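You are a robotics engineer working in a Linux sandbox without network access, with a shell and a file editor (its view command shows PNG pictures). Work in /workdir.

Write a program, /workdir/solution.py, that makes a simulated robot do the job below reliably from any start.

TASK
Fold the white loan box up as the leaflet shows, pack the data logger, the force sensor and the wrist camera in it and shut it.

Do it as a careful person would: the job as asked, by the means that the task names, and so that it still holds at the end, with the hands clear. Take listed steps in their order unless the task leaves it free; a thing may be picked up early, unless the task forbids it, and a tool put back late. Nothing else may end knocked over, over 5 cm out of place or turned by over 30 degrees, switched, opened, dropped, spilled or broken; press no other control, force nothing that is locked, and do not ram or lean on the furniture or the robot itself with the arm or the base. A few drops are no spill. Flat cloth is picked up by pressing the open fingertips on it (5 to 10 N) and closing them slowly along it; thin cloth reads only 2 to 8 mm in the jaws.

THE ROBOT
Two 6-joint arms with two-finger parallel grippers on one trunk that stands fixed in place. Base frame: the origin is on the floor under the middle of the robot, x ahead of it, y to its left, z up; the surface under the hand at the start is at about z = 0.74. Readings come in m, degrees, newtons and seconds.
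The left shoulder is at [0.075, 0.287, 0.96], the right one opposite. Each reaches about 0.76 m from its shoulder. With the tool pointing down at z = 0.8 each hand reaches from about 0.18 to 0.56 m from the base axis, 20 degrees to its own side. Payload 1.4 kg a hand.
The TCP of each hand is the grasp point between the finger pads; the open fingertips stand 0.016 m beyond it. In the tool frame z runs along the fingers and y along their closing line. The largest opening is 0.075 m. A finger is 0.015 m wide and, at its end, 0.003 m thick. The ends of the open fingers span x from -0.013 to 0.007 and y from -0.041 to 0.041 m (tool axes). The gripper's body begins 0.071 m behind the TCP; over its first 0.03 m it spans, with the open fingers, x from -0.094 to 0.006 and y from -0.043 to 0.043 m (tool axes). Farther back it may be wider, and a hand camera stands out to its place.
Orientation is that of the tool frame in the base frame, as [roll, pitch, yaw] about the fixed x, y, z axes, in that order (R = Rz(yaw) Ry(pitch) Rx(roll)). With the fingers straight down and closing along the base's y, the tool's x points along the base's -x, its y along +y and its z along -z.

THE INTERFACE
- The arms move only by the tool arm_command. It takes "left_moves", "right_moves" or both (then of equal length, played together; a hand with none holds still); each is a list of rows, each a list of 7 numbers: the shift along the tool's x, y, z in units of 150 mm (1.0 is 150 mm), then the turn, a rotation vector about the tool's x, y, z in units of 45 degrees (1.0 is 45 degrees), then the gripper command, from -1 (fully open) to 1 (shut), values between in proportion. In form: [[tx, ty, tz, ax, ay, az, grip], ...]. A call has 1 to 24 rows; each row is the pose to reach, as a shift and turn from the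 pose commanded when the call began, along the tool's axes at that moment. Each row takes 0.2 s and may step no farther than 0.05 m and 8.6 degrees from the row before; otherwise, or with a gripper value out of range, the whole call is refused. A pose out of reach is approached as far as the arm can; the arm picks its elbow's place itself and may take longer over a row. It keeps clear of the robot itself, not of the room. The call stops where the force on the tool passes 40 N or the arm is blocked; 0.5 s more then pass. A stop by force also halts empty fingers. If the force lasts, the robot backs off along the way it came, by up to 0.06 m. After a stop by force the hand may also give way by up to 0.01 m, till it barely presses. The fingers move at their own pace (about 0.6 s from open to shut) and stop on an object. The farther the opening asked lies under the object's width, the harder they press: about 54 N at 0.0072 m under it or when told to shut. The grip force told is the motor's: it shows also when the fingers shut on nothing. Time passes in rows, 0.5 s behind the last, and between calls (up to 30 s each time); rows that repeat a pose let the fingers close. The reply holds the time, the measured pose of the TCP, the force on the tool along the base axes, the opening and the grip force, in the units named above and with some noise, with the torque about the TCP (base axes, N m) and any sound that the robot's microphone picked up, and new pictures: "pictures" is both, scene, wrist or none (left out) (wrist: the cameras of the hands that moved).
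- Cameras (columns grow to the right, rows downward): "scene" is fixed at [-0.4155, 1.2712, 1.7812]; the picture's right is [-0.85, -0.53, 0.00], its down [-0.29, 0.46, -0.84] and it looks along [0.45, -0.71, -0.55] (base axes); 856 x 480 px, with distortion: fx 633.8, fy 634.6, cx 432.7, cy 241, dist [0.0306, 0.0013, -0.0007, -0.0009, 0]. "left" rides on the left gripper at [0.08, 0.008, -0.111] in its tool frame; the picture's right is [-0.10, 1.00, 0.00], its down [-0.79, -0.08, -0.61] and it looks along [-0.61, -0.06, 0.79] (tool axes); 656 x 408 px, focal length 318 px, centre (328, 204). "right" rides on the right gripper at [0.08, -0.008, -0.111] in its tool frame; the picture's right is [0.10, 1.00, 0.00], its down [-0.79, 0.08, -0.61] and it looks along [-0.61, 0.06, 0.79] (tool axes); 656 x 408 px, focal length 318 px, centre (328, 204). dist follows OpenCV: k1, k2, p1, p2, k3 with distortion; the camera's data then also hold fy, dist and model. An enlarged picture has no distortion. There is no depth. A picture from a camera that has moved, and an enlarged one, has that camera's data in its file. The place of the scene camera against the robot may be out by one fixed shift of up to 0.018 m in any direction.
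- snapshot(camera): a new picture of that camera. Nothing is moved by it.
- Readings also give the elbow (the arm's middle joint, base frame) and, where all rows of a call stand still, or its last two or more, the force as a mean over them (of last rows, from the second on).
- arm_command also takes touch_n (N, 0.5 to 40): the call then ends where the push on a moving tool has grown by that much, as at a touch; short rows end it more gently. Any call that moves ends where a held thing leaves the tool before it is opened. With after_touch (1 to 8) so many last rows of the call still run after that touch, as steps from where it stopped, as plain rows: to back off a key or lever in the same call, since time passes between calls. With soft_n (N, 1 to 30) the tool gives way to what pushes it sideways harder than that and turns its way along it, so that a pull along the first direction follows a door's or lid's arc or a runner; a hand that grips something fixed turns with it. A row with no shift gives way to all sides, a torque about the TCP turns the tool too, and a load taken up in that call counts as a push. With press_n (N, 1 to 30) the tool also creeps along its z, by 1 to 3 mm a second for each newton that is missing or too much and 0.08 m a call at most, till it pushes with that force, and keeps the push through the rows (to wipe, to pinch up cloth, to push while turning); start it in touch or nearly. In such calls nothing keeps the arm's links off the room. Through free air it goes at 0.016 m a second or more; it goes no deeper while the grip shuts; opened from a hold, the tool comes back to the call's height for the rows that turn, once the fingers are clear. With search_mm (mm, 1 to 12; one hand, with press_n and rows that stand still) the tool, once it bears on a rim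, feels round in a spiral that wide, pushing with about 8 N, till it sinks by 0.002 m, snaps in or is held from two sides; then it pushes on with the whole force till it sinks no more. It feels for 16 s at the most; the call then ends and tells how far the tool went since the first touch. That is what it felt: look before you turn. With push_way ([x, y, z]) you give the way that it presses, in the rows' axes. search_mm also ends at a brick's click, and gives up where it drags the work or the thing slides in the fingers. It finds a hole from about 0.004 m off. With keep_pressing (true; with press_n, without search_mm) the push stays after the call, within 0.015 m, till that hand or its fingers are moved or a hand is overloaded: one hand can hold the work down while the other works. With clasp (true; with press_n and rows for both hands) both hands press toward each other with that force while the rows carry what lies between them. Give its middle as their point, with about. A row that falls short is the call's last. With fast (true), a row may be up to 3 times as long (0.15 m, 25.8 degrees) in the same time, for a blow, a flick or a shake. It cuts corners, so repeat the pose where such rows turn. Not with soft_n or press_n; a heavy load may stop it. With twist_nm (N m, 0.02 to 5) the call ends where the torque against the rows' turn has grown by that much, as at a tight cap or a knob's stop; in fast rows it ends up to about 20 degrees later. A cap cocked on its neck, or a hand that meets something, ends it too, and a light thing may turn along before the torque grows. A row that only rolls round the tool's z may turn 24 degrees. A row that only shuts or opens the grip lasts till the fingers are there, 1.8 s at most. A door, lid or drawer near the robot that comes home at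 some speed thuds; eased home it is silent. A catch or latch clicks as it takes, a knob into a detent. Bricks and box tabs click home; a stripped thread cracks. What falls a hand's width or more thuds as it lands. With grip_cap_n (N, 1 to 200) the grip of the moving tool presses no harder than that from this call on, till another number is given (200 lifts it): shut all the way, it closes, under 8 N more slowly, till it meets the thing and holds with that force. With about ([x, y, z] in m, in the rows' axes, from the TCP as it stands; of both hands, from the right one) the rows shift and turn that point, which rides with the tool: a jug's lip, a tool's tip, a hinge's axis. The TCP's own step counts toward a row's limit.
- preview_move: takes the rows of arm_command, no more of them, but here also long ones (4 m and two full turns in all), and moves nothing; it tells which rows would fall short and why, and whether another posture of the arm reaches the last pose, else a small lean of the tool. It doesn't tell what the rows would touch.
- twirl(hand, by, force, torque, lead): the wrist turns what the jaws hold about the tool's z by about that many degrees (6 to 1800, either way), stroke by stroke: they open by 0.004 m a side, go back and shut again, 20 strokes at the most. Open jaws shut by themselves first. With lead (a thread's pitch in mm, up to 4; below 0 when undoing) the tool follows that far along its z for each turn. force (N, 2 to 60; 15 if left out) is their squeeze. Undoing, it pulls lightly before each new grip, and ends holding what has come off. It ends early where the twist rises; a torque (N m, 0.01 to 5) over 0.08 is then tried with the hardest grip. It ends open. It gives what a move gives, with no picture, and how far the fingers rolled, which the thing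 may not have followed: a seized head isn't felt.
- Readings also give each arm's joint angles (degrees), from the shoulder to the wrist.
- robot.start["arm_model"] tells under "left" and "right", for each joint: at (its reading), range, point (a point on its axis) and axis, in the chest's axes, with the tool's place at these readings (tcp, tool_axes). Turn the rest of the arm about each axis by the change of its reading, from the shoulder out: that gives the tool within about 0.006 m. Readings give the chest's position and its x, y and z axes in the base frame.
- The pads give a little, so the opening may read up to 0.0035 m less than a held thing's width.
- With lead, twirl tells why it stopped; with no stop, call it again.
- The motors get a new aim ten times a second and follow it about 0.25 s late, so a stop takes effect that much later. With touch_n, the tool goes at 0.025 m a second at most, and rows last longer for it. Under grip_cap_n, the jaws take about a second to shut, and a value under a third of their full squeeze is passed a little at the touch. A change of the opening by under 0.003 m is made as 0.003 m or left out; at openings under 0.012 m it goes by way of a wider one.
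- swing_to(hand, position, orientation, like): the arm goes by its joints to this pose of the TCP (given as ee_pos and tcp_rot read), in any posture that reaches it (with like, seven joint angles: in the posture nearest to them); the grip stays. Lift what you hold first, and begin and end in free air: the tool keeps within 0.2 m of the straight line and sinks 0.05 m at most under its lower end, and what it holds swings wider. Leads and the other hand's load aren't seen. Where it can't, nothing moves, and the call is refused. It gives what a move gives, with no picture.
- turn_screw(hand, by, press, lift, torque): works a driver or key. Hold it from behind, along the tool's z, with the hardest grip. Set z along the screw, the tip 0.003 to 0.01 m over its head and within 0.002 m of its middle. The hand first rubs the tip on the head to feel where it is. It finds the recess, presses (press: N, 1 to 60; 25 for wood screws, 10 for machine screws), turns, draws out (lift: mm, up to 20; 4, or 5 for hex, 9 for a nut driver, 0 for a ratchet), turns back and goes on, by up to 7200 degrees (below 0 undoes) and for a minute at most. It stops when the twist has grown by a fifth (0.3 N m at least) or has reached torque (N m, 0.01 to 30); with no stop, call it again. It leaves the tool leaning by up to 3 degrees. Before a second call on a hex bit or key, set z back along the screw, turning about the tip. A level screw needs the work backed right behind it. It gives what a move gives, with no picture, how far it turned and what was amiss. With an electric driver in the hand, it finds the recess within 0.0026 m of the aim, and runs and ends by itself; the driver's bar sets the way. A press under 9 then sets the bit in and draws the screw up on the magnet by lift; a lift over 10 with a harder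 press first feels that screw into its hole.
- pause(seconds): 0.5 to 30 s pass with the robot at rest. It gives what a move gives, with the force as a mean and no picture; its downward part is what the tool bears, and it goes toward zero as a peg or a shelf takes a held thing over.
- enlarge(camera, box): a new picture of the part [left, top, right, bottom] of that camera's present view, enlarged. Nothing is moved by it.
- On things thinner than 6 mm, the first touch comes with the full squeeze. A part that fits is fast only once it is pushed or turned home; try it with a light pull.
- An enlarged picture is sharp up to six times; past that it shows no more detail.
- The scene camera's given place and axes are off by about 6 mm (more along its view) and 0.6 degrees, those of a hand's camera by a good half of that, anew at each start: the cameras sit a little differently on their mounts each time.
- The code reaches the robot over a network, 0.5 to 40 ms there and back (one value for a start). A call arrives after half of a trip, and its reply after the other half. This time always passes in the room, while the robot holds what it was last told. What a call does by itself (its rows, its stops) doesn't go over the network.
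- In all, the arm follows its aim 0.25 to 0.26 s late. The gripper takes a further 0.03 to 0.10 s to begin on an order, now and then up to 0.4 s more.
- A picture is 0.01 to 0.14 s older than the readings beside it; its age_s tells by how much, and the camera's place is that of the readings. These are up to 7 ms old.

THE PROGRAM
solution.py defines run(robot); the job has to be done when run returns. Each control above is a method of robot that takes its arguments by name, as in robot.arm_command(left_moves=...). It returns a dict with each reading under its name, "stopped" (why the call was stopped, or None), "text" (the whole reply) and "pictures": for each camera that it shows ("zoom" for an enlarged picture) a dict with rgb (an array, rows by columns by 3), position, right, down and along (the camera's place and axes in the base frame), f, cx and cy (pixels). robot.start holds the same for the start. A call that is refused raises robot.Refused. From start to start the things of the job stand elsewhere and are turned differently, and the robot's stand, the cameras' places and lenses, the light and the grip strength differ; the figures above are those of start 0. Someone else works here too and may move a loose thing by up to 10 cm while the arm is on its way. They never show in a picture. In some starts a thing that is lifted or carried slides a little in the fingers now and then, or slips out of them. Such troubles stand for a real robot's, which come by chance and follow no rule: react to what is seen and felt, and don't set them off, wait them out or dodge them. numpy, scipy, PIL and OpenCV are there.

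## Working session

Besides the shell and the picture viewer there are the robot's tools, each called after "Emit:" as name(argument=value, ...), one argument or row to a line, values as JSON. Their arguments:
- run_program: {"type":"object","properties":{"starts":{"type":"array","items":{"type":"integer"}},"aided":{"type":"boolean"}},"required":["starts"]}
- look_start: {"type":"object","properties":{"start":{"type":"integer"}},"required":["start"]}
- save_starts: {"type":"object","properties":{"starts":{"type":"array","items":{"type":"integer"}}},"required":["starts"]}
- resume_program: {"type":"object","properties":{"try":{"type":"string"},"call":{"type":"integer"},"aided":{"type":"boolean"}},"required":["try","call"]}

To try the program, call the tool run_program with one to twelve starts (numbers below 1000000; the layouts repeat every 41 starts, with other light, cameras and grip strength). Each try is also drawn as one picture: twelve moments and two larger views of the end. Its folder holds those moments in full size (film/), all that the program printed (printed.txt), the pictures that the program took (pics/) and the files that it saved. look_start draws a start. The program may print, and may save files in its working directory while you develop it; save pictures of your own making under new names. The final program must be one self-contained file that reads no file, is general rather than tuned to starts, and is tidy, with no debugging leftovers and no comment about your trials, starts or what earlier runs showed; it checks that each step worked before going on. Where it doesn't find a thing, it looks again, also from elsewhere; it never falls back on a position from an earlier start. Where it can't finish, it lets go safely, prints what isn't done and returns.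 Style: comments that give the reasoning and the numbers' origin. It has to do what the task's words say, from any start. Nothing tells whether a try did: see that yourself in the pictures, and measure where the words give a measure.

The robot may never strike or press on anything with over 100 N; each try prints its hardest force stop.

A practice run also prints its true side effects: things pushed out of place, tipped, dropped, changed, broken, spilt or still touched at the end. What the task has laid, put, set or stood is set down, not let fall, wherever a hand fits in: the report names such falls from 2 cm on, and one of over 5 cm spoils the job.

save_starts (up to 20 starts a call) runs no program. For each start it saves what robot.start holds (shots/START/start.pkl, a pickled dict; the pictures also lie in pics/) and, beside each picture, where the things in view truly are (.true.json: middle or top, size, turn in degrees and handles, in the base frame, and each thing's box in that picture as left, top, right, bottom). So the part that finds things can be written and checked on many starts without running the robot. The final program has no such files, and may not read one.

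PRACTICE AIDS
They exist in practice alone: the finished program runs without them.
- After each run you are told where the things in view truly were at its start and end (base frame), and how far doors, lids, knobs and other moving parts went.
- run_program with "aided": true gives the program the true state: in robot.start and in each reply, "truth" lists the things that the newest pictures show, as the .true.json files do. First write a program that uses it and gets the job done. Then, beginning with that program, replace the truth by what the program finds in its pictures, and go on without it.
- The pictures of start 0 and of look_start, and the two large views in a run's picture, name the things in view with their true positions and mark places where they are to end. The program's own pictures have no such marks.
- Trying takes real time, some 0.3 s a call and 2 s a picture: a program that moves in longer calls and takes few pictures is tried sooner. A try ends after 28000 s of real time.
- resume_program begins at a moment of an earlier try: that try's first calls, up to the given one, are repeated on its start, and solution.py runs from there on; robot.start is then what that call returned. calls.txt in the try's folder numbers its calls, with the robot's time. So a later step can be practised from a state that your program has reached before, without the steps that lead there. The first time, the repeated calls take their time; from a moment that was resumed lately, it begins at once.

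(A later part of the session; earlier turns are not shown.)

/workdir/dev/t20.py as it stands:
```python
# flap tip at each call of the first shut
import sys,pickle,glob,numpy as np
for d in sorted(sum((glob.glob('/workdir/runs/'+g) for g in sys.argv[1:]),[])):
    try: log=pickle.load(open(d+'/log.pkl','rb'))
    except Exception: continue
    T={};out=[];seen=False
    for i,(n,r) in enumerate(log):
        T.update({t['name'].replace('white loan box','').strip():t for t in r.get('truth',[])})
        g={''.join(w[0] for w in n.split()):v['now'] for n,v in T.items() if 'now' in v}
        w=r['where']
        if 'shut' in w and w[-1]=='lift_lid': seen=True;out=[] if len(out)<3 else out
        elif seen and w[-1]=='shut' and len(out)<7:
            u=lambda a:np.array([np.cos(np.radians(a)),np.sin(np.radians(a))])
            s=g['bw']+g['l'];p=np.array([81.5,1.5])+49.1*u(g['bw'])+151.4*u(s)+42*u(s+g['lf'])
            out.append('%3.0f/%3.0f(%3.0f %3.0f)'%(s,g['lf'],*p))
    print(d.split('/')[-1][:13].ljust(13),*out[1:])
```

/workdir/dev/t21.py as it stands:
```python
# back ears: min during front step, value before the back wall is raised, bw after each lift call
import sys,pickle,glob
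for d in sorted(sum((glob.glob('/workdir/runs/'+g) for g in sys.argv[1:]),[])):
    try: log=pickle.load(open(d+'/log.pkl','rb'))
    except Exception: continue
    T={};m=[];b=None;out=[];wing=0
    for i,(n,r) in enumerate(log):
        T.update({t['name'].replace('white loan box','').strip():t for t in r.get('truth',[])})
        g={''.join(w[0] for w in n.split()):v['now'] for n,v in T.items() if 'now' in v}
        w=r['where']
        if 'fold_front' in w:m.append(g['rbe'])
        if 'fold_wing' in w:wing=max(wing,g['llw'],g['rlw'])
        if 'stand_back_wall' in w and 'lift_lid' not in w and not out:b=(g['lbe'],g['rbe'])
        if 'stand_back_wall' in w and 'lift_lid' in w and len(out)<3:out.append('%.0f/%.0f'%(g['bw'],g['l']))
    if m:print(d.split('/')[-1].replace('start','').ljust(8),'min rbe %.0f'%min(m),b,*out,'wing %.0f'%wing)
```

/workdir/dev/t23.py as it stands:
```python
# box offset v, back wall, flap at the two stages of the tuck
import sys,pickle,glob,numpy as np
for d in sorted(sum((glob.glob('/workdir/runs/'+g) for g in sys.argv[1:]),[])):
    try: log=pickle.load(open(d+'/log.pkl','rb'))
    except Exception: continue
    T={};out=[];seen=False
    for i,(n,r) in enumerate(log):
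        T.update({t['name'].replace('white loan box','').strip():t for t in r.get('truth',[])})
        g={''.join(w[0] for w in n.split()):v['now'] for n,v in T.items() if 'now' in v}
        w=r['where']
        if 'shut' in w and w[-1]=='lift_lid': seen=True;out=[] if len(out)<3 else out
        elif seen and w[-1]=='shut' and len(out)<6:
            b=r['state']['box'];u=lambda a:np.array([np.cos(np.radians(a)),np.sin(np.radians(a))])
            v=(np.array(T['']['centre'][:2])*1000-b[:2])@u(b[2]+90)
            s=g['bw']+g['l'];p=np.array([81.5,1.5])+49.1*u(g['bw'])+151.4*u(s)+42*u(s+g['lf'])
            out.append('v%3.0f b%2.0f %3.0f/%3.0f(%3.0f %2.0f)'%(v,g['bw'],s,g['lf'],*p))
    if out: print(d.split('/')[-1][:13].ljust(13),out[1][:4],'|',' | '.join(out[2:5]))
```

Emit:
run_program(
  starts=[300,197,205,208,167,200,148,240,194,307],
  aided=true,
)

```text
start 300: the program ran to its end; ended at 1078 s after 568 calls; force stops 0; side effects: none; picture: runs/089_start300/film.png
truly, at the start (base frame, m): white loan box middle [0.467, 0.077, 0.741], turned -30.0 degrees; data logger middle [0.575, -0.201, 0.75], turned 58.0 degrees; white loan box inside top [0.468, 0.078, 0.743], turned -30.0 degrees; force sensor middle [0.459, -0.167, 0.75], turned 18.0 degrees; wrist camera middle [0.487, -0.296, 0.75], turned -9.0 degrees; white loan box left front ear middle [0.317, 0.04, 0.741], turned to -0.0 degrees (shut 90.0, open 0.0); white loan box left side middle [0.371, 0.133, 0.741], turned to 0.0 degrees (shut 90.0, open 0.0); white loan box front wall middle [0.413, -0.015, 0.741], turned to -0.0 degrees (shut 90.0, open 0.0); white loan box wall top middle [0.399, -0.039, 0.741], turned to -0.0 degrees (shut 90.0, open 0.0);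 white loan box left back ear middle [0.425, 0.224, 0.741], turned to 0.0 degrees (shut 90.0, open 0.0); white loan box inner wall middle [0.385, -0.063, 0.741], turned to 0.0 degrees (shut 90.0, open 0.0); white loan box back wall middle [0.521, 0.168, 0.741], turned to -0.0 degrees (shut 90.0, open 0.0); white loan box right front ear middle [0.508, -0.072, 0.741], turned to -0.0 degrees (shut 90.0, open 0.0); white loan box right side middle [0.563, 0.02, 0.741], turned to 0.0 degrees (shut 90.0, open 0.0); white loan box left lid wing middle [0.487, 0.309, 0.741], turned to 0.0 degrees (shut 90.0, open 0.0); white loan box right back ear middle [0.616, 0.112, 0.741], turned to 0.0 degrees (shut 90.0, open 0.0)
truly, at the end (base frame, m): white loan box wall top middle [0.425, -0.067, 0.791], turned to 85.4 degrees (shut 90.0, open 0.0); white loan box front wall middle [0.425, -0.07, 0.766], turned to 89.4 degrees (shut 90.0, open 0.0); white loan box inner wall middle [0.425, -0.063, 0.767], turned to 93.7 degrees (shut 90.0, open 0.0); white loan box left side middle [0.342, 0.015, 0.766], turned to 89.7 degrees (shut 90.0, open 0.0); white loan box left lid wing middle [0.346, 0.02, 0.768], turned to 89.9 degrees (shut 90.0, open 0.0); white loan box lid middle [0.429, 0.019, 0.787], turned to 94.9 degrees (shut 90.0, open 0.0); white loan box back wall middle [0.431, 0.095, 0.766], turned to 87.6 degrees (shut 90.0, open 0.0); white loan box right side middle [0.515, 0.009, 0.766], turned to 89.8 degrees (shut 90.0, open 0.0)
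truly, parts that move: white loan box left front ear turns from 90 (shut) to 0 (open) degrees: -0 at the start, -6.2 to 149.8 on the way, 89.6 at the end; white loan box left side turns from 90 (shut) to 0 (open) degrees: 0 at the start, 0 to 138.8 on the way, 89.7 at the end; white loan box front wall turns from 90 (shut) to 0 (open) degrees: -0 at the start, -4.2 to 90.6 on the way, 89.4 at the end; white loan box wall top turns from 90 (shut) to 0 (open) degrees: -0 at the start, -0 to 97.6 on the way, 85.4 at the end; white loan box left back ear turns from 90 (shut) to 0 (open) degrees: 0 at the start, -6.4 to 149.4 on the way, 89.6 at the end; white loan box inner wall turns from 90 (shut) to 0 (open) degrees: 0 at the start, 0 to 109 on the way, 93.7 at the end; white loan box back wall turns from 90 (shut) to 0 (open) degrees: -0 at the start, -6.2 to 90.5 on the way, 87.6 at the end; white loan box right front ear turns from 90 (shut) to 0 (open) degrees: -0 at the start, -6.7 to 148.2 on the way, 89.6 at the end
The box is folded, packed and shut.

start 197: the program ran to its end; ended at 1000 s after 526 calls; force stops 0; side effects: none; picture: runs/089_start197/film.png
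truly, at the start (base frame, m): white loan box middle [0.3, 0.041, 0.741], turned 2.0 degrees; data logger middle [0.534, -0.25, 0.75], turned 100.0 degrees; white loan box inside top [0.3, 0.042, 0.743], turned 2.0 degrees; force sensor middle [0.429, -0.241, 0.75], turned -153.0 degrees; wrist camera middle [0.329, -0.229, 0.75], turned -15.0 degrees; white loan box front wall middle [0.303, -0.066, 0.741], turned to -0.0 degrees (shut 90.0, open 0.0); white loan box left side middle [0.189, 0.037, 0.741], turned to 0.0 degrees (shut 90.0, open 0.0); white loan box wall top middle [0.304, -0.094, 0.741], turned to -0.0 degrees (shut 90.0, open 0.0); white loan box left front ear middle [0.193, -0.071, 0.741], turned to -0.0 degrees (shut 90.0, open 0.0); white loan box inner wall middle [0.305, -0.121, 0.741], turned to 0.0 degrees (shut 90.0, open 0.0); white loan box back wall middle [0.296, 0.147, 0.741], turned to -0.0 degrees (shut 90.0, open 0.0); white loan box right side middle [0.411, 0.044, 0.741], turned to 0.0 degrees (shut 90.0, open 0.0); white loan box right front ear middle [0.414, -0.063, 0.741], turned to -0.0 degrees (shut 90.0, open 0.0); white loan box left back ear middle [0.185, 0.142, 0.741], turned to 0.0 degrees (shut 90.0, open 0.0); white loan box right back ear middle [0.407, 0.15, 0.741], turned to 0.0 degrees (shut 90.0, open 0.0); white loan box lid middle [0.292, 0.248, 0.741], turned to 0.0 degrees (shut 90.0, open 0.0)
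truly, at the end (base frame, m): white loan box wall top middle [0.372, -0.07, 0.791], turned to 85.3 degrees (shut 90.0, open 0.0); white loan box front wall middle [0.373, -0.073, 0.766], turned to 89.4 degrees (shut 90.0, open 0.0); white loan box inner wall middle [0.372, -0.066, 0.767], turned to 93.8 degrees (shut 90.0, open 0.0); white loan box lid middle [0.371, 0.016, 0.787], turned to 94.8 degrees (shut 90.0, open 0.0); white loan box left side middle [0.284, 0.007, 0.766], turned to 89.7 degrees (shut 90.0, open 0.0); white loan box back wall middle [0.369, 0.091, 0.766], turned to 87.7 degrees (shut 90.0, open 0.0); white loan box left lid wing middle [0.288, 0.012, 0.768], turned to 87.9 degrees (shut 90.0, open 0.0); white loan box right side middle [0.457, 0.011, 0.766], turned to 89.6 degrees (shut 90.0, open 0.0); leaflet middle [0.697, 0.107, 0.873], turned -95.0 degrees
truly, parts that move: white loan box front wall turns from 90 (shut) to 0 (open) degrees: -0 at the start, -3.8 to 90.6 on the way, 89.4 at the end; white loan box left side turns from 90 (shut) to 0 (open) degrees: 0 at the start, 0 to 138.9 on the way, 89.7 at the end; white loan box wall top turns from 90 (shut) to 0 (open) degrees: -0 at the start, -0 to 97.3 on the way, 85.3 at the end; white loan box left front ear turns from 90 (shut) to 0 (open) degrees: -0 at the start, -6.3 to 149.9 on the way, 89.6 at the end; white loan box inner wall turns from 90 (shut) to 0 (open) degrees: 0 at the start, 0 to 109 on the way, 93.8 at the end; white loan box back wall turns from 90 (shut) to 0 (open) degrees: -0 at the start, -5 to 90.5 on the way, 87.7 at the end; white loan box right side turns from 90 (shut) to 0 (open) degrees: 0 at the start, 0 to 139.1 on the way, 89.6 at the end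; white loan box right front ear turns from 90 (shut) to 0 (open) degrees: -0 at the start, -6.7 to 148.6 on the way, 89.6 at the end
Could not pack the instruments: the force sensor is not in the jaws, which read 0.0 mm
The box is folded, packed and shut.

start 205: the program ran to its end; ended at 978 s after 521 calls; force stops 0; side effects: none; picture: runs/089_start205/film.png
truly, at the start (base frame, m): white loan box middle [0.365, 0.086, 0.741], turned -8.0 degrees; data logger middle [0.431, -0.354, 0.75], turned 45.0 degrees; white loan box inside top [0.365, 0.087, 0.743], turned -8.0 degrees; force sensor middle [0.475, -0.188, 0.75], turned -117.0 degrees; wrist camera middle [0.233, -0.109, 0.75], turned 72.0 degrees; white loan box left side middle [0.255, 0.102, 0.741], turned to 0.0 degrees (shut 90.0, open 0.0); white loan box front wall middle [0.35, -0.019, 0.741], turned to -0.0 degrees (shut 90.0, open 0.0); white loan box back wall middle [0.38, 0.191, 0.741], turned to -0.0 degrees (shut 90.0, open 0.0); white loan box left front ear middle [0.24, -0.005, 0.741], turned to -0.0 degrees (shut 90.0, open 0.0); white loan box wall top middle [0.346, -0.047, 0.741], turned to -0.0 degrees (shut 90.0, open 0.0); white loan box left back ear middle [0.271, 0.206, 0.741], turned to 0.0 degrees (shut 90.0, open 0.0); white loan box right side middle [0.475, 0.07, 0.741], turned to 0.0 degrees (shut 90.0, open 0.0); white loan box inner wall middle [0.342, -0.074, 0.741], turned to 0.0 degrees (shut 90.0, open 0.0); white loan box right front ear middle [0.459, -0.037, 0.741], turned to -0.0 degrees (shut 90.0, open 0.0); white loan box right back ear middle [0.49, 0.174, 0.741], turned to 0.0 degrees (shut 90.0, open 0.0); white loan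 box lid middle [0.395, 0.291, 0.741], turned to 0.0 degrees (shut 90.0, open 0.0)
truly, at the end (base frame, m): white loan box wall top middle [0.374, -0.064, 0.791], turned to 86.2 degrees (shut 90.0, open 0.0); white loan box front wall middle [0.374, -0.067, 0.766], turned to 89.4 degrees (shut 90.0, open 0.0); white loan box inner wall middle [0.374, -0.06, 0.767], turned to 93.0 degrees (shut 90.0, open 0.0); white loan box lid flap middle [0.374, -0.056, 0.77], turned to 87.0 degrees (shut 90.0, open 0.0); white loan box left back ear middle [0.313, 0.092, 0.766], turned to 89.4 degrees (shut 90.0, open 0.0); white loan box back wall middle [0.372, 0.097, 0.766], turned to 87.4 degrees (shut 90.0, open 0.0); white loan box lid middle [0.373, 0.022, 0.79], turned to 92.7 degrees (shut 90.0, open 0.0); white loan box left lid wing middle [0.29, 0.018, 0.771], turned to 87.7 degrees (shut 90.0, open 0.0); white loan box left side middle [0.286, 0.014, 0.766], turned to 89.2 degrees (shut 90.0, open 0.0); white loan box right side middle [0.46, 0.015, 0.766], turned to 89.2 degrees (shut 90.0, open 0.0); leaflet middle [0.635, 0.212, 0.873], turned -86.0 degrees
truly, parts that move: white loan box left side turns from 90 (shut) to 0 (open) degrees: 0 at the start, 0 to 138.6 on the way, 89.2 at the end; white loan box front wall turns from 90 (shut) to 0 (open) degrees: -0 at the start, -4.7 to 90.7 on the way, 89.4 at the end; white loan box back wall turns from 90 (shut) to 0 (open) degrees: -0 at the start, -4.9 to 90.5 on the way, 87.4 at the end; white loan box left front ear turns from 90 (shut) to 0 (open) degrees: -0 at the start, -5.9 to 149.7 on the way, 89.6 at the end; white loan box wall top turns from 90 (shut) to 0 (open) degrees: -0 at the start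, -0 to 96.1 on the way, 86.2 at the end; white loan box left back ear turns from 90 (shut) to 0 (open) degrees: 0 at the start, -6.1 to 149 on the way, 89.4 at the end; white loan box right side turns from 90 (shut) to 0 (open) degrees: 0 at the start, 0 to 139.4 on the way, 89.2 at the end; white loan box inner wall turns from 90 (shut) to 0 (open) degrees: 0 at the start, 0 to 110.3 on the way, 93 at the end
The box is folded, packed and shut.

start 208: the program ran to its end; ended at 1043 s after 552 calls; force stops 0; side effects: none; picture: runs/089_start208/film.png
truly, at the start (base frame, m): white loan box middle [0.526, 0.044, 0.741], turned 28.0 degrees; data logger middle [0.763, -0.241, 0.75], turned -121.0 degrees; white loan box inside top [0.525, 0.045, 0.743], turned 28.0 degrees; force sensor middle [0.64, -0.189, 0.75], turned -62.0 degrees; wrist camera middle [0.544, -0.261, 0.75], turned 53.0 degrees; white loan box left back ear middle [0.378, 0.085, 0.741], turned to 0.0 degrees (shut 90.0, open 0.0); white loan box left lid wing middle [0.338, 0.182, 0.741], turned to 0.0 degrees (shut 90.0, open 0.0); white loan box left side middle [0.428, -0.009, 0.741], turned to 0.0 degrees (shut 90.0, open 0.0); white loan box back wall middle [0.476, 0.137, 0.741], turned to -0.0 degrees (shut 90.0, open 0.0); white loan box lid middle [0.428, 0.227, 0.741], turned to 0.0 degrees (shut 90.0, open 0.0); white loan box lid flap middle [0.383, 0.312, 0.741], turned to 0.0 degrees (shut 90.0, open 0.0); white loan box left front ear middle [0.478, -0.103, 0.741], turned to -0.0 degrees (shut 90.0, open 0.0); white loan box right back ear middle [0.574, 0.189, 0.741], turned to 0.0 degrees (shut 90.0, open 0.0); white loan box right lid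 wing middle [0.516, 0.277, 0.741], turned to 0.0 degrees (shut 90.0, open 0.0); white loan box front wall middle [0.576, -0.05, 0.741], turned to -0.0 degrees (shut 90.0, open 0.0); white loan box right side middle [0.624, 0.096, 0.741], turned to 0.0 degrees (shut 90.0, open 0.0)
truly, at the end (base frame, m): white loan box wall top middle [0.421, -0.062, 0.791], turned to 86.2 degrees (shut 90.0, open 0.0); white loan box front wall middle [0.421, -0.065, 0.766], turned to 89.4 degrees (shut 90.0, open 0.0); white loan box inner wall middle [0.421, -0.058, 0.767], turned to 92.9 degrees (shut 90.0, open 0.0); white loan box left side middle [0.333, 0.015, 0.766], turned to 89.7 degrees (shut 90.0, open 0.0); white loan box left lid wing middle [0.337, 0.02, 0.768], turned to 87.9 degrees (shut 90.0, open 0.0); white loan box lid middle [0.419, 0.023, 0.787], turned to 94.8 degrees (shut 90.0, open 0.0); white loan box back wall middle [0.418, 0.099, 0.766], turned to 87.7 degrees (shut 90.0, open 0.0); white loan box right side middle [0.506, 0.018, 0.766], turned to 89.6 degrees (shut 90.0, open 0.0)
truly, parts that move: white loan box left back ear turns from 90 (shut) to 0 (open) degrees: 0 at the start, -6.7 to 149.4 on the way, 89.8 at the end; white loan box left lid wing turns from 90 (shut) to 0 (open) degrees: 0 at the start, 0 to 150.3 on the way, 87.9 at the end; white loan box left side turns from 90 (shut) to 0 (open) degrees: 0 at the start, -0.3 to 139 on the way, 89.7 at the end; white loan box back wall turns from 90 (shut) to 0 (open) degrees: -0 at the start, -5.9 to 90.5 on the way, 87.7 at the end; white loan box lid turns from 90 (shut) to 0 (open) degrees: 0 at the start, -1.1 to 94.8 on the way, 94.8 at the end; white loan box lid flap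 turns from 90 (shut) to 0 (open) degrees: 0 at the start, 0 to 115 on the way, 85 at the end; white loan box left front ear turns from 90 (shut) to 0 (open) degrees: -0 at the start, -6.6 to 149.4 on the way, 89.6 at the end; white loan box right back ear turns from 90 (shut) to 0 (open) degrees: 0 at the start, -6.8 to 148 on the way, 89.4 at the end
The box is folded, packed and shut.

start 167: the program ran to its end; ended at 1073 s after 556 calls; force stops 0; side effects: none; picture: runs/089_start167/film.png
truly, at the start (base frame, m): white loan box middle [0.526, 0.044, 0.741], turned 28.0 degrees; data logger middle [0.763, -0.241, 0.75], turned -121.0 degrees; white loan box inside top [0.525, 0.045, 0.743], turned 28.0 degrees; force sensor middle [0.64, -0.189, 0.75], turned -62.0 degrees; wrist camera middle [0.544, -0.261, 0.75], turned 53.0 degrees; white loan box left front ear middle [0.478, -0.103, 0.741], turned to -0.0 degrees (shut 90.0, open 0.0); white loan box left back ear middle [0.378, 0.085, 0.741], turned to 0.0 degrees (shut 90.0, open 0.0); white loan box left lid wing middle [0.338, 0.182, 0.741], turned to 0.0 degrees (shut 90.0, open 0.0); white loan box left side middle [0.428, -0.009, 0.741], turned to 0.0 degrees (shut 90.0, open 0.0); white loan box back wall middle [0.476, 0.137, 0.741], turned to -0.0 degrees (shut 90.0, open 0.0); white loan box lid middle [0.428, 0.227, 0.741], turned to 0.0 degrees (shut 90.0, open 0.0); white loan box inner wall middle [0.602, -0.099, 0.741], turned to 0.0 degrees (shut 90.0, open 0.0); white loan box wall top middle [0.589, -0.075, 0.741], turned to -0.0 degrees (shut 90.0, open 0.0); white loan box front wall middle [0.576, -0.05, 0.741], turned to -0.0 degrees (shut 90.0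, open 0.0); white loan box lid flap middle [0.383, 0.312, 0.741], turned to 0.0 degrees (shut 90.0, open 0.0); white loan box right lid wing middle [0.516, 0.277, 0.741], turned to 0.0 degrees (shut 90.0, open 0.0)
truly, at the end (base frame, m): white loan box wall top middle [0.421, -0.064, 0.791], turned to 85.5 degrees (shut 90.0, open 0.0); white loan box front wall middle [0.421, -0.067, 0.766], turned to 89.4 degrees (shut 90.0, open 0.0); white loan box inner wall middle [0.421, -0.06, 0.767], turned to 93.7 degrees (shut 90.0, open 0.0); white loan box left side middle [0.333, 0.013, 0.766], turned to 89.6 degrees (shut 90.0, open 0.0); white loan box left lid wing middle [0.337, 0.018, 0.769], turned to 87.8 degrees (shut 90.0, open 0.0); white loan box lid middle [0.42, 0.022, 0.788], turned to 94.5 degrees (shut 90.0, open 0.0); white loan box back wall middle [0.418, 0.097, 0.766], turned to 87.5 degrees (shut 90.0, open 0.0); white loan box right side middle [0.506, 0.016, 0.766], turned to 89.6 degrees (shut 90.0, open 0.0)
truly, parts that move: white loan box left front ear turns from 90 (shut) to 0 (open) degrees: -0 at the start, -6.2 to 149.3 on the way, 89.6 at the end; white loan box left back ear turns from 90 (shut) to 0 (open) degrees: 0 at the start, -6.4 to 149.3 on the way, 89.5 at the end; white loan box left lid wing turns from 90 (shut) to 0 (open) degrees: 0 at the start, 0 to 150.2 on the way, 87.8 at the end; white loan box left side turns from 90 (shut) to 0 (open) degrees: 0 at the start, -0.4 to 138.8 on the way, 89.6 at the end; white loan box back wall turns from 90 (shut) to 0 (open) degrees: -0 at the start, -2.8 to 90.5 on the way, 87.5 at the end; white loan box lid turns from 90 (shut) to 0 (open) degrees: 0 at the start,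 -1.4 to 94.5 on the way, 94.5 at the end; white loan box inner wall turns from 90 (shut) to 0 (open) degrees: 0 at the start, 0 to 108.7 on the way, 93.7 at the end; white loan box wall top turns from 90 (shut) to 0 (open) degrees: -0 at the start, -0 to 97.1 on the way, 85.5 at the end
The box is folded, packed and shut.

start 200: the program ran to its end; ended at 1125 s after 579 calls; force stops 1, the hardest at 40 N; side effects: none; picture: runs/089_start200/film.png
truly, at the start (base frame, m): white loan box middle [0.417, 0.155, 0.741], turned -10.0 degrees; data logger middle [0.532, -0.22, 0.75], turned -4.0 degrees; white loan box inside top [0.417, 0.157, 0.743], turned -10.0 degrees; force sensor middle [0.535, -0.119, 0.75], turned 171.0 degrees; wrist camera middle [0.375, -0.161, 0.75], turned 135.0 degrees; white loan box left front ear middle [0.29, 0.067, 0.741], turned to -0.0 degrees (shut 90.0, open 0.0); white loan box left side middle [0.307, 0.173, 0.741], turned to 0.0 degrees (shut 90.0, open 0.0); white loan box front wall middle [0.399, 0.05, 0.741], turned to -0.0 degrees (shut 90.0, open 0.0); white loan box wall top middle [0.395, 0.023, 0.741], turned to -0.0 degrees (shut 90.0, open 0.0); white loan box inner wall middle [0.39, -0.004, 0.741], turned to 0.0 degrees (shut 90.0, open 0.0); white loan box left back ear middle [0.325, 0.278, 0.741], turned to 0.0 degrees (shut 90.0, open 0.0); white loan box back wall middle [0.435, 0.26, 0.741], turned to -0.0 degrees (shut 90.0, open 0.0); white loan box right front ear middle [0.508, 0.03, 0.741], turned to -0.0 degrees (shut 90.0, open 0.0); white loan box right side middle [0.527, 0.136, 0.741], turned to 0.0 degrees (shut 90.0, open 0.0); white loan box left lid wing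 middle [0.353, 0.379, 0.741], turned to 0.0 degrees (shut 90.0, open 0.0); white loan box right back ear middle [0.544, 0.241, 0.741], turned to 0.0 degrees (shut 90.0, open 0.0)
truly, at the end (base frame, m): white loan box wall top middle [0.386, -0.06, 0.791], turned to 85.4 degrees (shut 90.0, open 0.0); white loan box front wall middle [0.386, -0.064, 0.766], turned to 89.4 degrees (shut 90.0, open 0.0); white loan box inner wall middle [0.386, -0.057, 0.767], turned to 93.7 degrees (shut 90.0, open 0.0); white loan box lid flap middle [0.386, -0.052, 0.769], turned to 87.2 degrees (shut 90.0, open 0.0); white loan box left back ear middle [0.331, 0.098, 0.766], turned to 90.1 degrees (shut 90.0, open 0.0); white loan box back wall middle [0.39, 0.101, 0.766], turned to 87.9 degrees (shut 90.0, open 0.0); white loan box lid middle [0.388, 0.025, 0.79], turned to 92.6 degrees (shut 90.0, open 0.0); white loan box left lid wing middle [0.305, 0.024, 0.771], turned to 87.8 degrees (shut 90.0, open 0.0); white loan box left side middle [0.301, 0.02, 0.766], turned to 89.3 degrees (shut 90.0, open 0.0); white loan box right side middle [0.475, 0.016, 0.766], turned to 89.3 degrees (shut 90.0, open 0.0)
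truly, parts that move: white loan box left front ear turns from 90 (shut) to 0 (open) degrees: -0 at the start, -6.7 to 149.7 on the way, 89.6 at the end; white loan box left side turns from 90 (shut) to 0 (open) degrees: 0 at the start, 0 to 139.4 on the way, 89.3 at the end; white loan box front wall turns from 90 (shut) to 0 (open) degrees: -0 at the start, -2.8 to 90.6 on the way, 89.4 at the end; white loan box wall top turns from 90 (shut) to 0 (open) degrees: -0 at the start, -0 to 95.6 on the way, 85.4 at the end; white loan box inner wall turns from 90 (shut) to 0 (open) degrees: 0 at the start, 0 to 108.9 on the way, 93.7 at the end; white loan box left back ear turns from 90 (shut) to 0 (open) degrees: 0 at the start, -6.9 to 148.9 on the way, 90.1 at the end; white loan box back wall turns from 90 (shut) to 0 (open) degrees: -0 at the start, -4.4 to 90.6 on the way, 87.9 at the end; white loan box right front ear turns from 90 (shut) to 0 (open) degrees: -0 at the start, -9.6 to 148.7 on the way, 89.6 at the end
Could not fold the sides: stopped in row 1 (right hand): the force on the tool passed its limit at 40 N (the readings are from after the stop); the commanded pose is now the measured one
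The box is folded, packed and shut.

start 148: the program ran to its end; ended at 1001 s after 529 calls; force stops 0; side effects: none; picture: runs/089_start148/film.png
truly, at the start (base frame, m): white loan box middle [0.433, 0.086, 0.741], turned -6.0 degrees; data logger middle [0.582, -0.123, 0.75], turned -73.0 degrees; white loan box inside top [0.434, 0.088, 0.743], turned -6.0 degrees; force sensor middle [0.45, -0.206, 0.75], turned 50.0 degrees; wrist camera middle [0.452, -0.338, 0.75], turned 171.0 degrees; white loan box left side middle [0.323, 0.098, 0.741], turned to 0.0 degrees (shut 90.0, open 0.0); white loan box left back ear middle [0.334, 0.203, 0.741], turned to 0.0 degrees (shut 90.0, open 0.0); white loan box left front ear middle [0.312, -0.009, 0.741], turned to -0.0 degrees (shut 90.0, open 0.0); white loan box back wall middle [0.445, 0.192, 0.741], turned to -0.0 degrees (shut 90.0, open 0.0); white loan box front wall middle [0.422, -0.02, 0.741], turned to -0.0 degrees (shut 90.0, open 0.0); white loan box inner wall middle [0.416, -0.075, 0.741], turned to 0.0 degrees (shut 90.0, open 0.0); white loan box wall top middle [0.419, -0.047, 0.741], turned to -0.0 degrees (shut 90.0, open 0.0); white loan box left lid wing middle [0.356, 0.306, 0.741], turned to 0.0 degrees (shut 90.0, open 0.0); white loan box right side middle [0.544, 0.074, 0.741], turned to 0.0 degrees (shut 90.0, open 0.0); white loan box lid middle [0.456, 0.292, 0.741], turned to 0.0 degrees (shut 90.0, open 0.0); white loan box right back ear middle [0.555, 0.179, 0.741], turned to 0.0 degrees (shut 90.0, open 0.0)
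truly, at the end (base frame, m): white loan box wall top middle [0.38, -0.066, 0.791], turned to 85.5 degrees (shut 90.0, open 0.0); white loan box front wall middle [0.38, -0.069, 0.766], turned to 89.4 degrees (shut 90.0, open 0.0); white loan box inner wall middle [0.38, -0.062, 0.767], turned to 93.6 degrees (shut 90.0, open 0.0); white loan box left side middle [0.294, 0.013, 0.766], turned to 89.5 degrees (shut 90.0, open 0.0); white loan box lid middle [0.381, 0.02, 0.788], turned to 94.3 degrees (shut 90.0, open 0.0); white loan box left lid wing middle [0.298, 0.018, 0.769], turned to 88.1 degrees (shut 90.0, open 0.0); white loan box back wall middle [0.381, 0.095, 0.766], turned to 87.5 degrees (shut 90.0, open 0.0); white loan box right side middle [0.468, 0.012, 0.766], turned to 89.5 degrees (shut 90.0, open 0.0)
truly, parts that move: white loan box left side turns from 90 (shut) to 0 (open) degrees: 0 at the start, 0 to 139.1 on the way, 89.5 at the end; white loan box left back ear turns from 90 (shut) to 0 (open) degrees: 0 at the start, -6.8 to 149.6 on the way, 89.5 at the end; white loan box left front ear turns from 90 (shut) to 0 (open) degrees: -0 at the start, -6.7 to 150.3 on the way, 89.6 at the end; white loan box back wall turns from 90 (shut) to 0 (open) degrees: -0 at the start, -5.1 to 90.5 on the way, 87.5 at the end; white loan box front wall turns from 90 (shut) to 0 (open) degrees: -0 at the start, -4.8 to 90.7 on the way, 89.4 at the end; white loan box inner wall turns from 90 (shut) to 0 (open) degrees: 0 at the start, 0 to 108.8 on the way, 93.6 at the end; white loan box wall top turns from 90 (shut) to 0 (open) degrees: -0 at the start, -0 to 95.8 on the way, 85.5 at the end; white loan box left lid wing turns from 90 (shut) to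 0 (open) degrees: 0 at the start, 0 to 147.9 on the way, 88.1 at the end
The box is folded, packed and shut.

start 240: the program ran to its end; ended at 1042 s after 570 calls; force stops 0; side effects: none; picture: runs/089_start240/film.png
truly, at the start (base frame, m): white loan box middle [0.365, 0.119, 0.741], turned 22.0 degrees; data logger middle [0.526, -0.301, 0.75], turned 16.0 degrees; white loan box inside top [0.365, 0.12, 0.743], turned 22.0 degrees; force sensor middle [0.364, -0.276, 0.75], turned 100.0 degrees; wrist camera middle [0.257, -0.261, 0.75], turned 109.0 degrees; white loan box left side middle [0.263, 0.077, 0.741], turned to 0.0 degrees (shut 90.0, open 0.0); white loan box left front ear middle [0.303, -0.023, 0.741], turned to -0.0 degrees (shut 90.0, open 0.0); white loan box front wall middle [0.406, 0.02, 0.741], turned to -0.0 degrees (shut 90.0, open 0.0); white loan box left back ear middle [0.223, 0.175, 0.741], turned to 0.0 degrees (shut 90.0, open 0.0); white loan box wall top middle [0.416, -0.006, 0.741], turned to -0.0 degrees (shut 90.0, open 0.0); white loan box inner wall middle [0.426, -0.031, 0.741], turned to -0.0 degrees (shut 90.0, open 0.0); white loan box back wall middle [0.325, 0.217, 0.741], turned to -0.0 degrees (shut 90.0, open 0.0); white loan box right side middle [0.468, 0.16, 0.741], turned to -0.0 degrees (shut 90.0, open 0.0); white loan box right front ear middle [0.509, 0.061, 0.741], turned to -0.0 degrees (shut 90.0, open 0.0); white loan box left lid wing middle [0.193, 0.275, 0.741], turned to 0.0 degrees (shut 90.0, open 0.0); white loan box right back ear middle [0.428, 0.258, 0.741], turned to 0.0 degrees (shut 90.0, open 0.0)
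truly, at the end (base frame, m): white loan box wall top middle [0.38, -0.069, 0.791], turned to 89.8 degrees (shut 90.0, open 0.0); white loan box front wall middle [0.38, -0.073, 0.766], turned to 89.4 degrees (shut 90.0, open 0.0); white loan box inner wall middle [0.38, -0.066, 0.766], turned to 89.4 degrees (shut 90.0, open 0.0); white loan box lid flap middle [0.38, -0.061, 0.767], turned to 85.8 degrees (shut 90.0, open 0.0); white loan box left side middle [0.294, 0.01, 0.766], turned to 89.5 degrees (shut 90.0, open 0.0); white loan box lid middle [0.381, 0.016, 0.789], turned to 93.9 degrees (shut 90.0, open 0.0); white loan box left lid wing middle [0.298, 0.014, 0.77], turned to 87.8 degrees (shut 90.0, open 0.0); white loan box back wall middle [0.381, 0.092, 0.766], turned to 87.5 degrees (shut 90.0, open 0.0); white loan box right side middle [0.467, 0.008, 0.766], turned to 89.5 degrees (shut 90.0, open 0.0)
truly, parts that move: white loan box left side turns from 90 (shut) to 0 (open) degrees: 0 at the start, 0 to 139 on the way, 89.5 at the end; white loan box left front ear turns from 90 (shut) to 0 (open) degrees: -0 at the start, -6.6 to 149.6 on the way, 89.6 at the end; white loan box front wall turns from 90 (shut) to 0 (open) degrees: -0 at the start, -4.2 to 90.7 on the way, 89.4 at the end; white loan box left back ear turns from 90 (shut) to 0 (open) degrees: 0 at the start, -6.7 to 149.2 on the way, 89.4 at the end; white loan box wall top turns from 90 (shut) to 0 (open) degrees: -0 at the start, -0 to 97.1 on the way, 89.8 at the end; white loan box inner wall turns from 90 (shut) to 0 (open) degrees: -0 at the start, -0 to 111.3 on the way, 89.4 at the end; white loan box back wall turns from 90 (shut) to 0 (open) degrees: -0 at the start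, -3.4 to 90.5 on the way, 87.5 at the end; white loan box right side turns from 90 (shut) to 0 (open) degrees: -0 at the start, -0 to 139.6 on the way, 89.5 at the end
Could not pack the instruments: stopped in row 16 (right hand): the held thing left the tool; the commanded pose is now the measured one
Could not pack the instruments: stopped in row 9 (right hand): the held thing left the tool; the commanded pose is now the measured one
The box is folded, packed and shut.

start 194: the program ran to its end; ended at 1132 s after 621 calls; force stops 0; side effects: none; picture: runs/089_start194/film.png
truly, at the start (base frame, m): white loan box middle [0.411, 0.214, 0.741], turned 22.0 degrees; data logger middle [0.627, -0.164, 0.75], turned 148.0 degrees; white loan box inside top [0.411, 0.216, 0.743], turned 22.0 degrees; force sensor middle [0.533, -0.114, 0.75], turned -113.0 degrees; wrist camera middle [0.426, -0.144, 0.75], turned -116.0 degrees; white loan box left side middle [0.309, 0.172, 0.741], turned to 0.0 degrees (shut 90.0, open 0.0); white loan box left front ear middle [0.35, 0.073, 0.741], turned to -0.0 degrees (shut 90.0, open 0.0); white loan box front wall middle [0.452, 0.116, 0.741], turned to -0.0 degrees (shut 90.0, open 0.0); white loan box wall top middle [0.463, 0.09, 0.741], turned to -0.0 degrees (shut 90.0, open 0.0); white loan box left back ear middle [0.268, 0.27, 0.741], turned to 0.0 degrees (shut 90.0, open 0.0); white loan box back wall middle [0.371, 0.313, 0.741], turned to -0.0 degrees (shut 90.0, open 0.0); white loan box inner wall middle [0.473, 0.065, 0.741], turned to -0.0 degrees (shut 90.0, open 0.0); white loan box right side middle [0.514, 0.257, 0.741], turned to -0.0 degrees (shut 90.0, open 0.0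); white loan box right front ear middle [0.555, 0.158, 0.741], turned to -0.0 degrees (shut 90.0, open 0.0); white loan box right back ear middle [0.474, 0.355, 0.741], turned to 0.0 degrees (shut 90.0, open 0.0); white loan box left lid wing middle [0.238, 0.37, 0.741], turned to 0.0 degrees (shut 90.0, open 0.0)
truly, at the end (base frame, m): white loan box wall top middle [0.375, -0.054, 0.791], turned to 85.2 degrees (shut 90.0, open 0.0); white loan box front wall middle [0.375, -0.058, 0.766], turned to 89.4 degrees (shut 90.0, open 0.0); white loan box inner wall middle [0.375, -0.051, 0.767], turned to 94.0 degrees (shut 90.0, open 0.0); white loan box lid flap middle [0.374, -0.046, 0.769], turned to 86.6 degrees (shut 90.0, open 0.0); white loan box lid middle [0.37, 0.031, 0.79], turned to 93.1 degrees (shut 90.0, open 0.0); white loan box back wall middle [0.365, 0.107, 0.766], turned to 87.4 degrees (shut 90.0, open 0.0); white loan box left lid wing middle [0.287, 0.023, 0.771], turned to 87.8 degrees (shut 90.0, open 0.0); white loan box left side middle [0.283, 0.018, 0.766], turned to 89.3 degrees (shut 90.0, open 0.0); white loan box right side middle [0.456, 0.03, 0.766], turned to 89.9 degrees (shut 90.0, open 0.0)
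truly, parts that move: white loan box left side turns from 90 (shut) to 0 (open) degrees: 0 at the start, 0 to 138.4 on the way, 89.3 at the end; white loan box left front ear turns from 90 (shut) to 0 (open) degrees: -0 at the start, -5.6 to 149.8 on the way, 89.6 at the end; white loan box front wall turns from 90 (shut) to 0 (open) degrees: -0 at the start, -3.3 to 90.7 on the way, 89.4 at the end; white loan box wall top turns from 90 (shut) to 0 (open) degrees: -0 at the start, -0.1 to 97.6 on the way, 85.2 at the end; white loan box left back ear turns from 90 (shut) to 0 (open) degrees: 0 at the start, -5.8 to 148.8 on the way, 89.4 at the end; white loan box back wall turns from 90 (shut) to 0 (open) degrees: -0 at the start, -5.7 to 90.5 on the way, 87.4 at the end; white loan box inner wall turns from 90 (shut) to 0 (open) degrees: -0 at the start, -0 to 108 on the way, 94 at the end; white loan box right side turns from 90 (shut) to 0 (open) degrees: -0 at the start, -0 to 139.8 on the way, 89.9 at the end
Could not make room: the data logger cannot be got at
Could not pack the instruments: the data logger is not in the jaws, which read 0.0 mm
The box is folded, packed and shut.

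start 307: the program ran to its end; ended at 1024 s after 539 calls; force stops 0; side effects: none; picture: runs/089_start307/film.png
truly, at the start (base frame, m): white loan box middle [0.504, 0.068, 0.741], turned -4.0 degrees; data logger middle [0.484, -0.183, 0.75], turned 64.0 degrees; white loan box inside top [0.505, 0.07, 0.743], turned -4.0 degrees; force sensor middle [0.481, -0.278, 0.75], turned -32.0 degrees; wrist camera middle [0.361, -0.249, 0.75], turned -93.0 degrees; white loan box left side middle [0.394, 0.076, 0.741], turned to 0.0 degrees (shut 90.0, open 0.0); white loan box left front ear middle [0.385, -0.031, 0.741], turned to -0.0 degrees (shut 90.0, open 0.0); white loan box left back ear middle [0.402, 0.182, 0.741], turned to 0.0 degrees (shut 90.0, open 0.0); white loan box front wall middle [0.496, -0.038, 0.741], turned to -0.0 degrees (shut 90.0, open 0.0); white loan box wall top middle [0.494, -0.066, 0.741], turned to -0.0 degrees (shut 90.0, open 0.0); white loan box inner wall middle [0.492, -0.093, 0.741], turned to 0.0 degrees (shut 90.0, open 0.0); white loan box left lid wing middle [0.42, 0.285, 0.741], turned to 0.0 degrees (shut 90.0, open 0.0); white loan box back wall middle [0.513, 0.174, 0.741], turned to -0.0 degrees (shut 90.0, open 0.0); white loan box lid middle [0.52, 0.275, 0.741], turned to 0.0 degrees (shut 90.0, open 0.0); white loan box right side middle [0.615, 0.059, 0.741], turned to 0.0 degrees (shut 90.0, open 0.0); white loan box right front ear middle [0.607, -0.048, 0.741], turned to -0.0 degrees (shut 90.0, open 0.0)
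truly, at the end (base frame, m): white loan box middle [0.382, 0.008, 0.741], turned -1.0 degrees; white loan box wall top middle [0.381, -0.071, 0.791], turned to 86.3 degrees (shut 90.0, open 0.0); white loan box front wall middle [0.381, -0.074, 0.766], turned to 89.4 degrees (shut 90.0, open 0.0); white loan box lid flap middle [0.381, -0.062, 0.771], turned to 87.2 degrees (shut 90.0, open 0.0); white loan box inner wall middle [0.381, -0.067, 0.767], turned to 92.8 degrees (shut 90.0, open 0.0); white loan box lid middle [0.382, 0.015, 0.791], turned to 92.4 degrees (shut 90.0, open 0.0); white loan box left lid wing middle [0.299, 0.013, 0.772], turned to 87.9 degrees (shut 90.0, open 0.0); white loan box left side middle [0.295, 0.009, 0.766], turned to 89.2 degrees (shut 90.0, open 0.0); white loan box back wall middle [0.383, 0.091, 0.766], turned to 87.4 degrees (shut 90.0, open 0.0); white loan box right side middle [0.468, 0.007, 0.766], turned to 89.2 degrees (shut 90.0, open 0.0)
truly, parts that move: white loan box left side turns from 90 (shut) to 0 (open) degrees: 0 at the start, 0 to 138.8 on the way, 89.2 at the end; white loan box left front ear turns from 90 (shut) to 0 (open) degrees: -0 at the start, -6.2 to 149.4 on the way, 89.6 at the end; white loan box left back ear turns from 90 (shut) to 0 (open) degrees: 0 at the start, -6.4 to 148.9 on the way, 89.4 at the end; white loan box front wall turns from 90 (shut) to 0 (open) degrees: -0 at the start, -2.7 to 90.7 on the way, 89.4 at the end; white loan box wall top turns from 90 (shut) to 0 (open) degrees: -0 at the start, -0 to 97.5 on the way, 86.3 at the end; white loan box inner wall turns from 90 (shut) to 0 (open) degrees: 0 at the start, 0 to 108 on the way, 92.8 at the end; white loan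 box left lid wing turns from 90 (shut) to 0 (open) degrees: 0 at the start, 0 to 147.7 on the way, 87.9 at the end; white loan box back wall turns from 90 (shut) to 0 (open) degrees: -0 at the start, -4.4 to 90.5 on the way, 87.4 at the end
The box is folded, packed and shut.
```

```bash
cd /workdir; python3 dev/t23.py '089_*'; cat dev/t19.py | head -20; python3 dev/t21.py '089_*'
```

```text
089_start148  v  1 | v  1 b86 148/113(-50 89) | v  1 b90 165/117(-57 48) | v  1 b90 166/116(-57 46)
089_start167  v  9 | v  9 b84 153/104(-58 79) | v  8 b90 168/113(-59 41) | v  8 b90 168/112(-59 40)
089_start194  v 12 | v 12 b86 150/105(-57 85) | v 12 b90 165/112(-60 49) | v 12 b90 166/112(-60 45)
089_start197  v -1 | v -1 b84 152/103(-58 81) | v -1 b88 168/112(-58 40) | v -1 b88 170/110(-59 36)
089_start200  v  0 | v  0 b87 149/110(-54 88) | v -1 b90 165/117(-56 48) | v -1 b90 166/117(-57 47)
089_start205  v -2 | v -1 b84 150/107(-53 86) | v -2 b90 166/114(-58 47) | v -2 b90 166/114(-58 46)
089_start208  v  7 | v  7 b84 154/106(-56 76) | v  7 b90 168/115(-57 42) | v  7 b90 168/115(-57 40)
089_start240  v -5 | v -5 b84 150/109(-52 85) | v -6 b90 166/117(-56 47) | v -6 b90 166/117(-56 46)
089_start300  v  3 | v  2 b84 153/102(-59 78) | v  2 b89 169/112(-59 38) | v  2 b89 170/111(-59 36)
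089_start307  v -6 | v -6 b84 150/109(-53 84) | v -6 b90 165/118(-56 49) | v -6 b90 165/118(-56 48)
# highest force readings by function
import sys,pickle,glob,numpy as np,collections
M=collections.defaultdict(dict)
for d in sorted(glob.glob('/workdir/runs/'+sys.argv[1]+'/log.pkl')):
    s=d.split('/')[-2].split('start')[1]
    for n,r in pickle.load(open(d,'rb')):
        if 'clock' not in r: continue
        w=[x for x in r['where'] if x not in('work','<lambda>','grip','release','insist','press','bear','let_go','regain')]
        for a in('left','right'):
            k=(w or ['-'])[-1]+' '+a[0];M[k][s]=max(M[k].get(s,0),np.linalg.norm(r[a+'_contact_force']))
for k,v in M.items():
    if max(v.values())>21:print(k,'median %.0f'%np.median(list(v.values())),*['%s:%.0f'%kv for kv in sorted(v.items(),key=lambda kv:-kv[1])[:4]])
089_148  min rbe 88 (88.9, 88.1) 7/13 70/11 90/26 wing 148
089_167  min rbe 88 (88.8, 88.1) -0/13 -0/11 90/25 wing 150
089_194  min rbe 88 (88.4, 87.8) -0/13 -0/11 90/27 wing 146
089_197  min rbe 88 (88.4, 88.2) -0/13 -0/10 90/27 wing 147
089_200  min rbe 88 (88.6, 88.1) -0/13 -0/11 90/29 wing 146
089_205  min rbe 88 (88.6, 88.0) -0/13 -0/11 90/27 wing 147
089_208  min rbe 88 (88.8, 88.0) -0/13 -0/10 90/27 wing 150
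089_240  min rbe 89 (88.6, 88.3) -0/13 -0/10 90/27 wing 147
089_300  min rbe 88 (88.8, 87.8) -0/13 -0/10 90/26 wing 155
089_307  min rbe 89 (88.4, 88.3) -0/13 -0/10 90/29 wing 148
```

```bash
cd /workdir; cp -r src src_089; for r in 089_start148 089_start307 089_start200 089_start300 076_start200; do echo $r; grep -A6 'shut/lift_lid' runs/$r/trace.txt | tail -n 5 | sed 's/ t[0-9]* [a-z_]*\// /' | cut -c1-150; done; python3 dev/t20.py 089_start148 089_start307 089_start200 089_start300; python3 dev/t19.py '089_*'; grep -B6 -A2 "STOP" runs/089_start200/trace.txt | grep -v "left the tool" | sed 's/ t[0-9]* [a-z_]*\// /' | cut -c1-170 | head -12
```

```text
089_start148
516 shut r[-3 -69 126] e[-3 -1 0] F[1 -2 1] o0.0 |[3 1 1] -0/0 lf=64 rlw=87
517 shut l[-5 56 59] e[-5 -3 0] F[0 2 0] o68.9 r[-5 -52 91] e[-5 1 -5] F[-1 -3 1] o0.0 |[3 1 1] -0/0 bw=86 l=62 lf=113
518 shut l[-5 49 50] e[-5 -6 0] F[-2 3 3] o65.8 r[-5 -62 52] e[-5 1 -6] F[0 -1 1] o0.0 |[3 1 1] -0/0 bw=90 l=75 lf=117
519 shut l[-5 49 49] e[-5 -5 0] F[-2 4 5] o65.8 |[3 1 1] -0/0
520 shut l[-6 53 44] e[-6 -1 -4] F[-1 1 4] o66.0 r[-3 -93 58] e[-3 0 -4] F[2 0 -1] o0.0 |[3 2 1] -0/0 bw=87 l=85 lf=91
089_start307
526 shut r[-2 -69 127] e[-2 -1 0] F[0 -1 2] o0.0 |[5 -6 1] -2/0 rlw=87
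527 shut l[-5 58 57] e[-5 0 -2] F[0 3 0] o68.8 r[-4 -54 93] e[-4 0 -3] F[0 -3 2] o0.0 |[5 -6 1] -2/0 bw=84 l=66 lf=109
528 shut l[-5 50 50] e[-5 -5 0] F[-2 2 3] o65.6 r[-6 -60 52] e[-6 3 -6] F[0 -1 2] o0.0 |[5 -6 1] -2/0 bw=90 l=74 lf=118
529 shut l[-5 51 50] e[-5 -4 1] F[-2 2 5] o65.6 |[5 -6 1] -2/0
530 shut l[-6 55 46] e[-6 0 -3] F[-1 1 4] o65.6 r[-4 -94 57] e[-4 -1 -4] F[0 1 -2] o0.0 |[5 -5 1] -2/0 bw=86 l=83 lf=92
089_start200
566 shut r[-2 -69 126] e[-2 -1 -1] F[0 -2 1] o0.0 |[5 0 1] 1/0
567 shut l[-5 56 58] e[-5 -3 -2] F[-1 2 0] o69.2 r[-5 -54 90] e[-5 -1 -5] F[-2 -3 1] o0.0 |[5 0 1] 1/0 bw=87 l=62 lf=110
568 shut l[-5 49 49] e[-5 -6 -1] F[-3 3 4] o65.7 r[-5 -61 54] e[-5 2 -4] F[0 -2 1] o0.0 |[5 -1 1] 0/0 bw=90 l=75 lf=117
569 shut l[-5 51 49] e[-5 -4 0] F[-3 3 6] o65.7 |[5 -1 1] 0/0
570 shut l[-5 55 43] e[-5 0 -6] F[-1 1 3] o66.1 r[-1 -93 58] e[-1 0 -3] F[1 1 -2] o0.0 |[5 1 1] 0/0 bw=87 l=86 lf=91 llw=88
089_start300
555 shut r[-2 -70 125] e[-2 -2 -1] F[0 -1 1] o0.0 |[3 3 1] 0/0
556 shut l[-6 57 56] e[-6 -2 -3] F[0 2 -1] o69.1 r[-2 -55 93] e[-2 -2 -3] F[1 -5 2] o0.0 |[3 2 1] 0/0 bw=84 l=69 lf=102
557 shut l[-6 50 48] e[-6 -5 -1] F[-2 4 3] o65.9 r[-3 -63 50] e[-3 0 -8] F[0 -2 0] o0.0 |[3 2 1] 0/0 bw=89 l=80 lf=112
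558 shut l[-6 51 48] e[-6 -4 -1] F[-3 3 5] o65.9 |[3 2 1] 0/0
559 shut l[-6 54 44] e[-6 -1 -5] F[-1 0 4] o66.2 r[0 -93 58] e[0 0 -3] F[3 0 -1] o0.0 |[3 3 1] 0/0 bw=87 l=87 lf=90
076_start200
562 shut r[-2 -69 126] e[-2 -1 -1] F[1 -1 2] o0.0 |[4 1 1] 0/0
563 shut r[-3 -52 93] e[-3 1 -2] F[-1 -4 1] o0.0 |[4 1 1] 0/0 bw=84 l=67 lf=107
564 shut l[-4 55 48] e[-4 0 -2] F[-2 2 4] o65.7 r[-6 -61 55] e[-6 1 -4] F[-1 -2 0] o0.0 |[4 1 1] 0/0 bw=86 l=81 lf=110
565 shut l[-4 56 46] e[-4 1 -3] F[-2 2 6] o65.7 |[5 3 1] 0/0 lf=107
566 shut r[-1 -93 58] e[-1 -1 -3] F[2 2 -2] o0.0 |[5 4 1] 0/0 l=86 lf=91 llw=88
089_start148  145/ 64(-80 116) 148/113(-50  89) 165/117(-57  48) 166/116(-57  46) 172/ 91(-70  30) 181/ 87(-70   6)
089_start200  146/ 60(-82 117) 149/110(-54  88) 165/117(-56  48) 166/117(-57  47) 172/ 91(-70  29) 180/ 88(-70   9)
089_start300  149/ 59(-85 110) 153/102(-59  78) 169/112(-59  38) 170/111(-59  36) 174/ 90(-70  23) 182/ 85(-70   2)
089_start307  147/ 60(-83 115) 150/109(-53  84) 165/118(-56  49) 165/118(-56  48) 170/ 92(-71  36) 179/ 88(-70  10)
start_far_side r median 23 307:25 148:25 205:23 300:23
raise_side r median 25 148:28 307:26 200:26 240:25
start_near_side r median 26 240:27 148:27 300:27 307:26
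twist_ear r median 18 148:21 307:20 240:20 205:19
press_front r median 28 148:28 307:28 200:28 300:28
166 raise_side r[-33 -56 0] e[-8 -6 -2] F[0 -3 25] o0.0 |[4 3 1] 1/0
167 raise_side l[102 50 7] e[-3 0 1] F[1 0 1] o74.9 |[4 3 1] 1/0
168 raise_side l[94 49 6] e[-4 -1 0] F[6 1 1] o72.2 r[-29 -57 1] e[-4 -7 -1] F[-2 -3 25] o0.0 |[4 3 1] 1/0
169 insist l[92 49 16] e[-2 -1 -1] F[7 0 0] o65.0 |[3 4 1] 1/0 rs=34
170 insist l[89 50 23] e[-1 0 -3] F[7 -1 -1] o54.7 |[3 4 1] 2/0 rs=47
171 insist l[86 51 29] e[3 1 0] F[8 -1 0] o42.2 |[2 5 1] 2/0 rs=60
172 grip l[85 51 35] e[-2 1 3] F[-1 0 0] o1.9 |[2 5 2] 2/0 rs=89 STOP stopped in row 1 (right hand): the force on the tool passed its limit at 40 N (the readings are from
##### Could not fold the sides: stopped in row 1 (right hand): the force on the tool passed its limit at 40 N (the readings are from after the stop); the commanded pose i
173 regain |[-1 4 2] 2/0
--
332 roll_front l[84 43 16] e[-1 4 -3] F[0 -1 13] o1.9 r[-4 -218 65] e[-4 -3 -5] F[0 0 1] o0.0 |[1 1 1] 1/0
333 swing_front l[83 41 16] e[-2 2 -3] F[-1 1 12] o1.9 r[-2 -101 71] e[-2 2 3] F[-2 -3 0] o55.1 |[1 1 1] 1/0 fw=87 iw=3 wt=3
```

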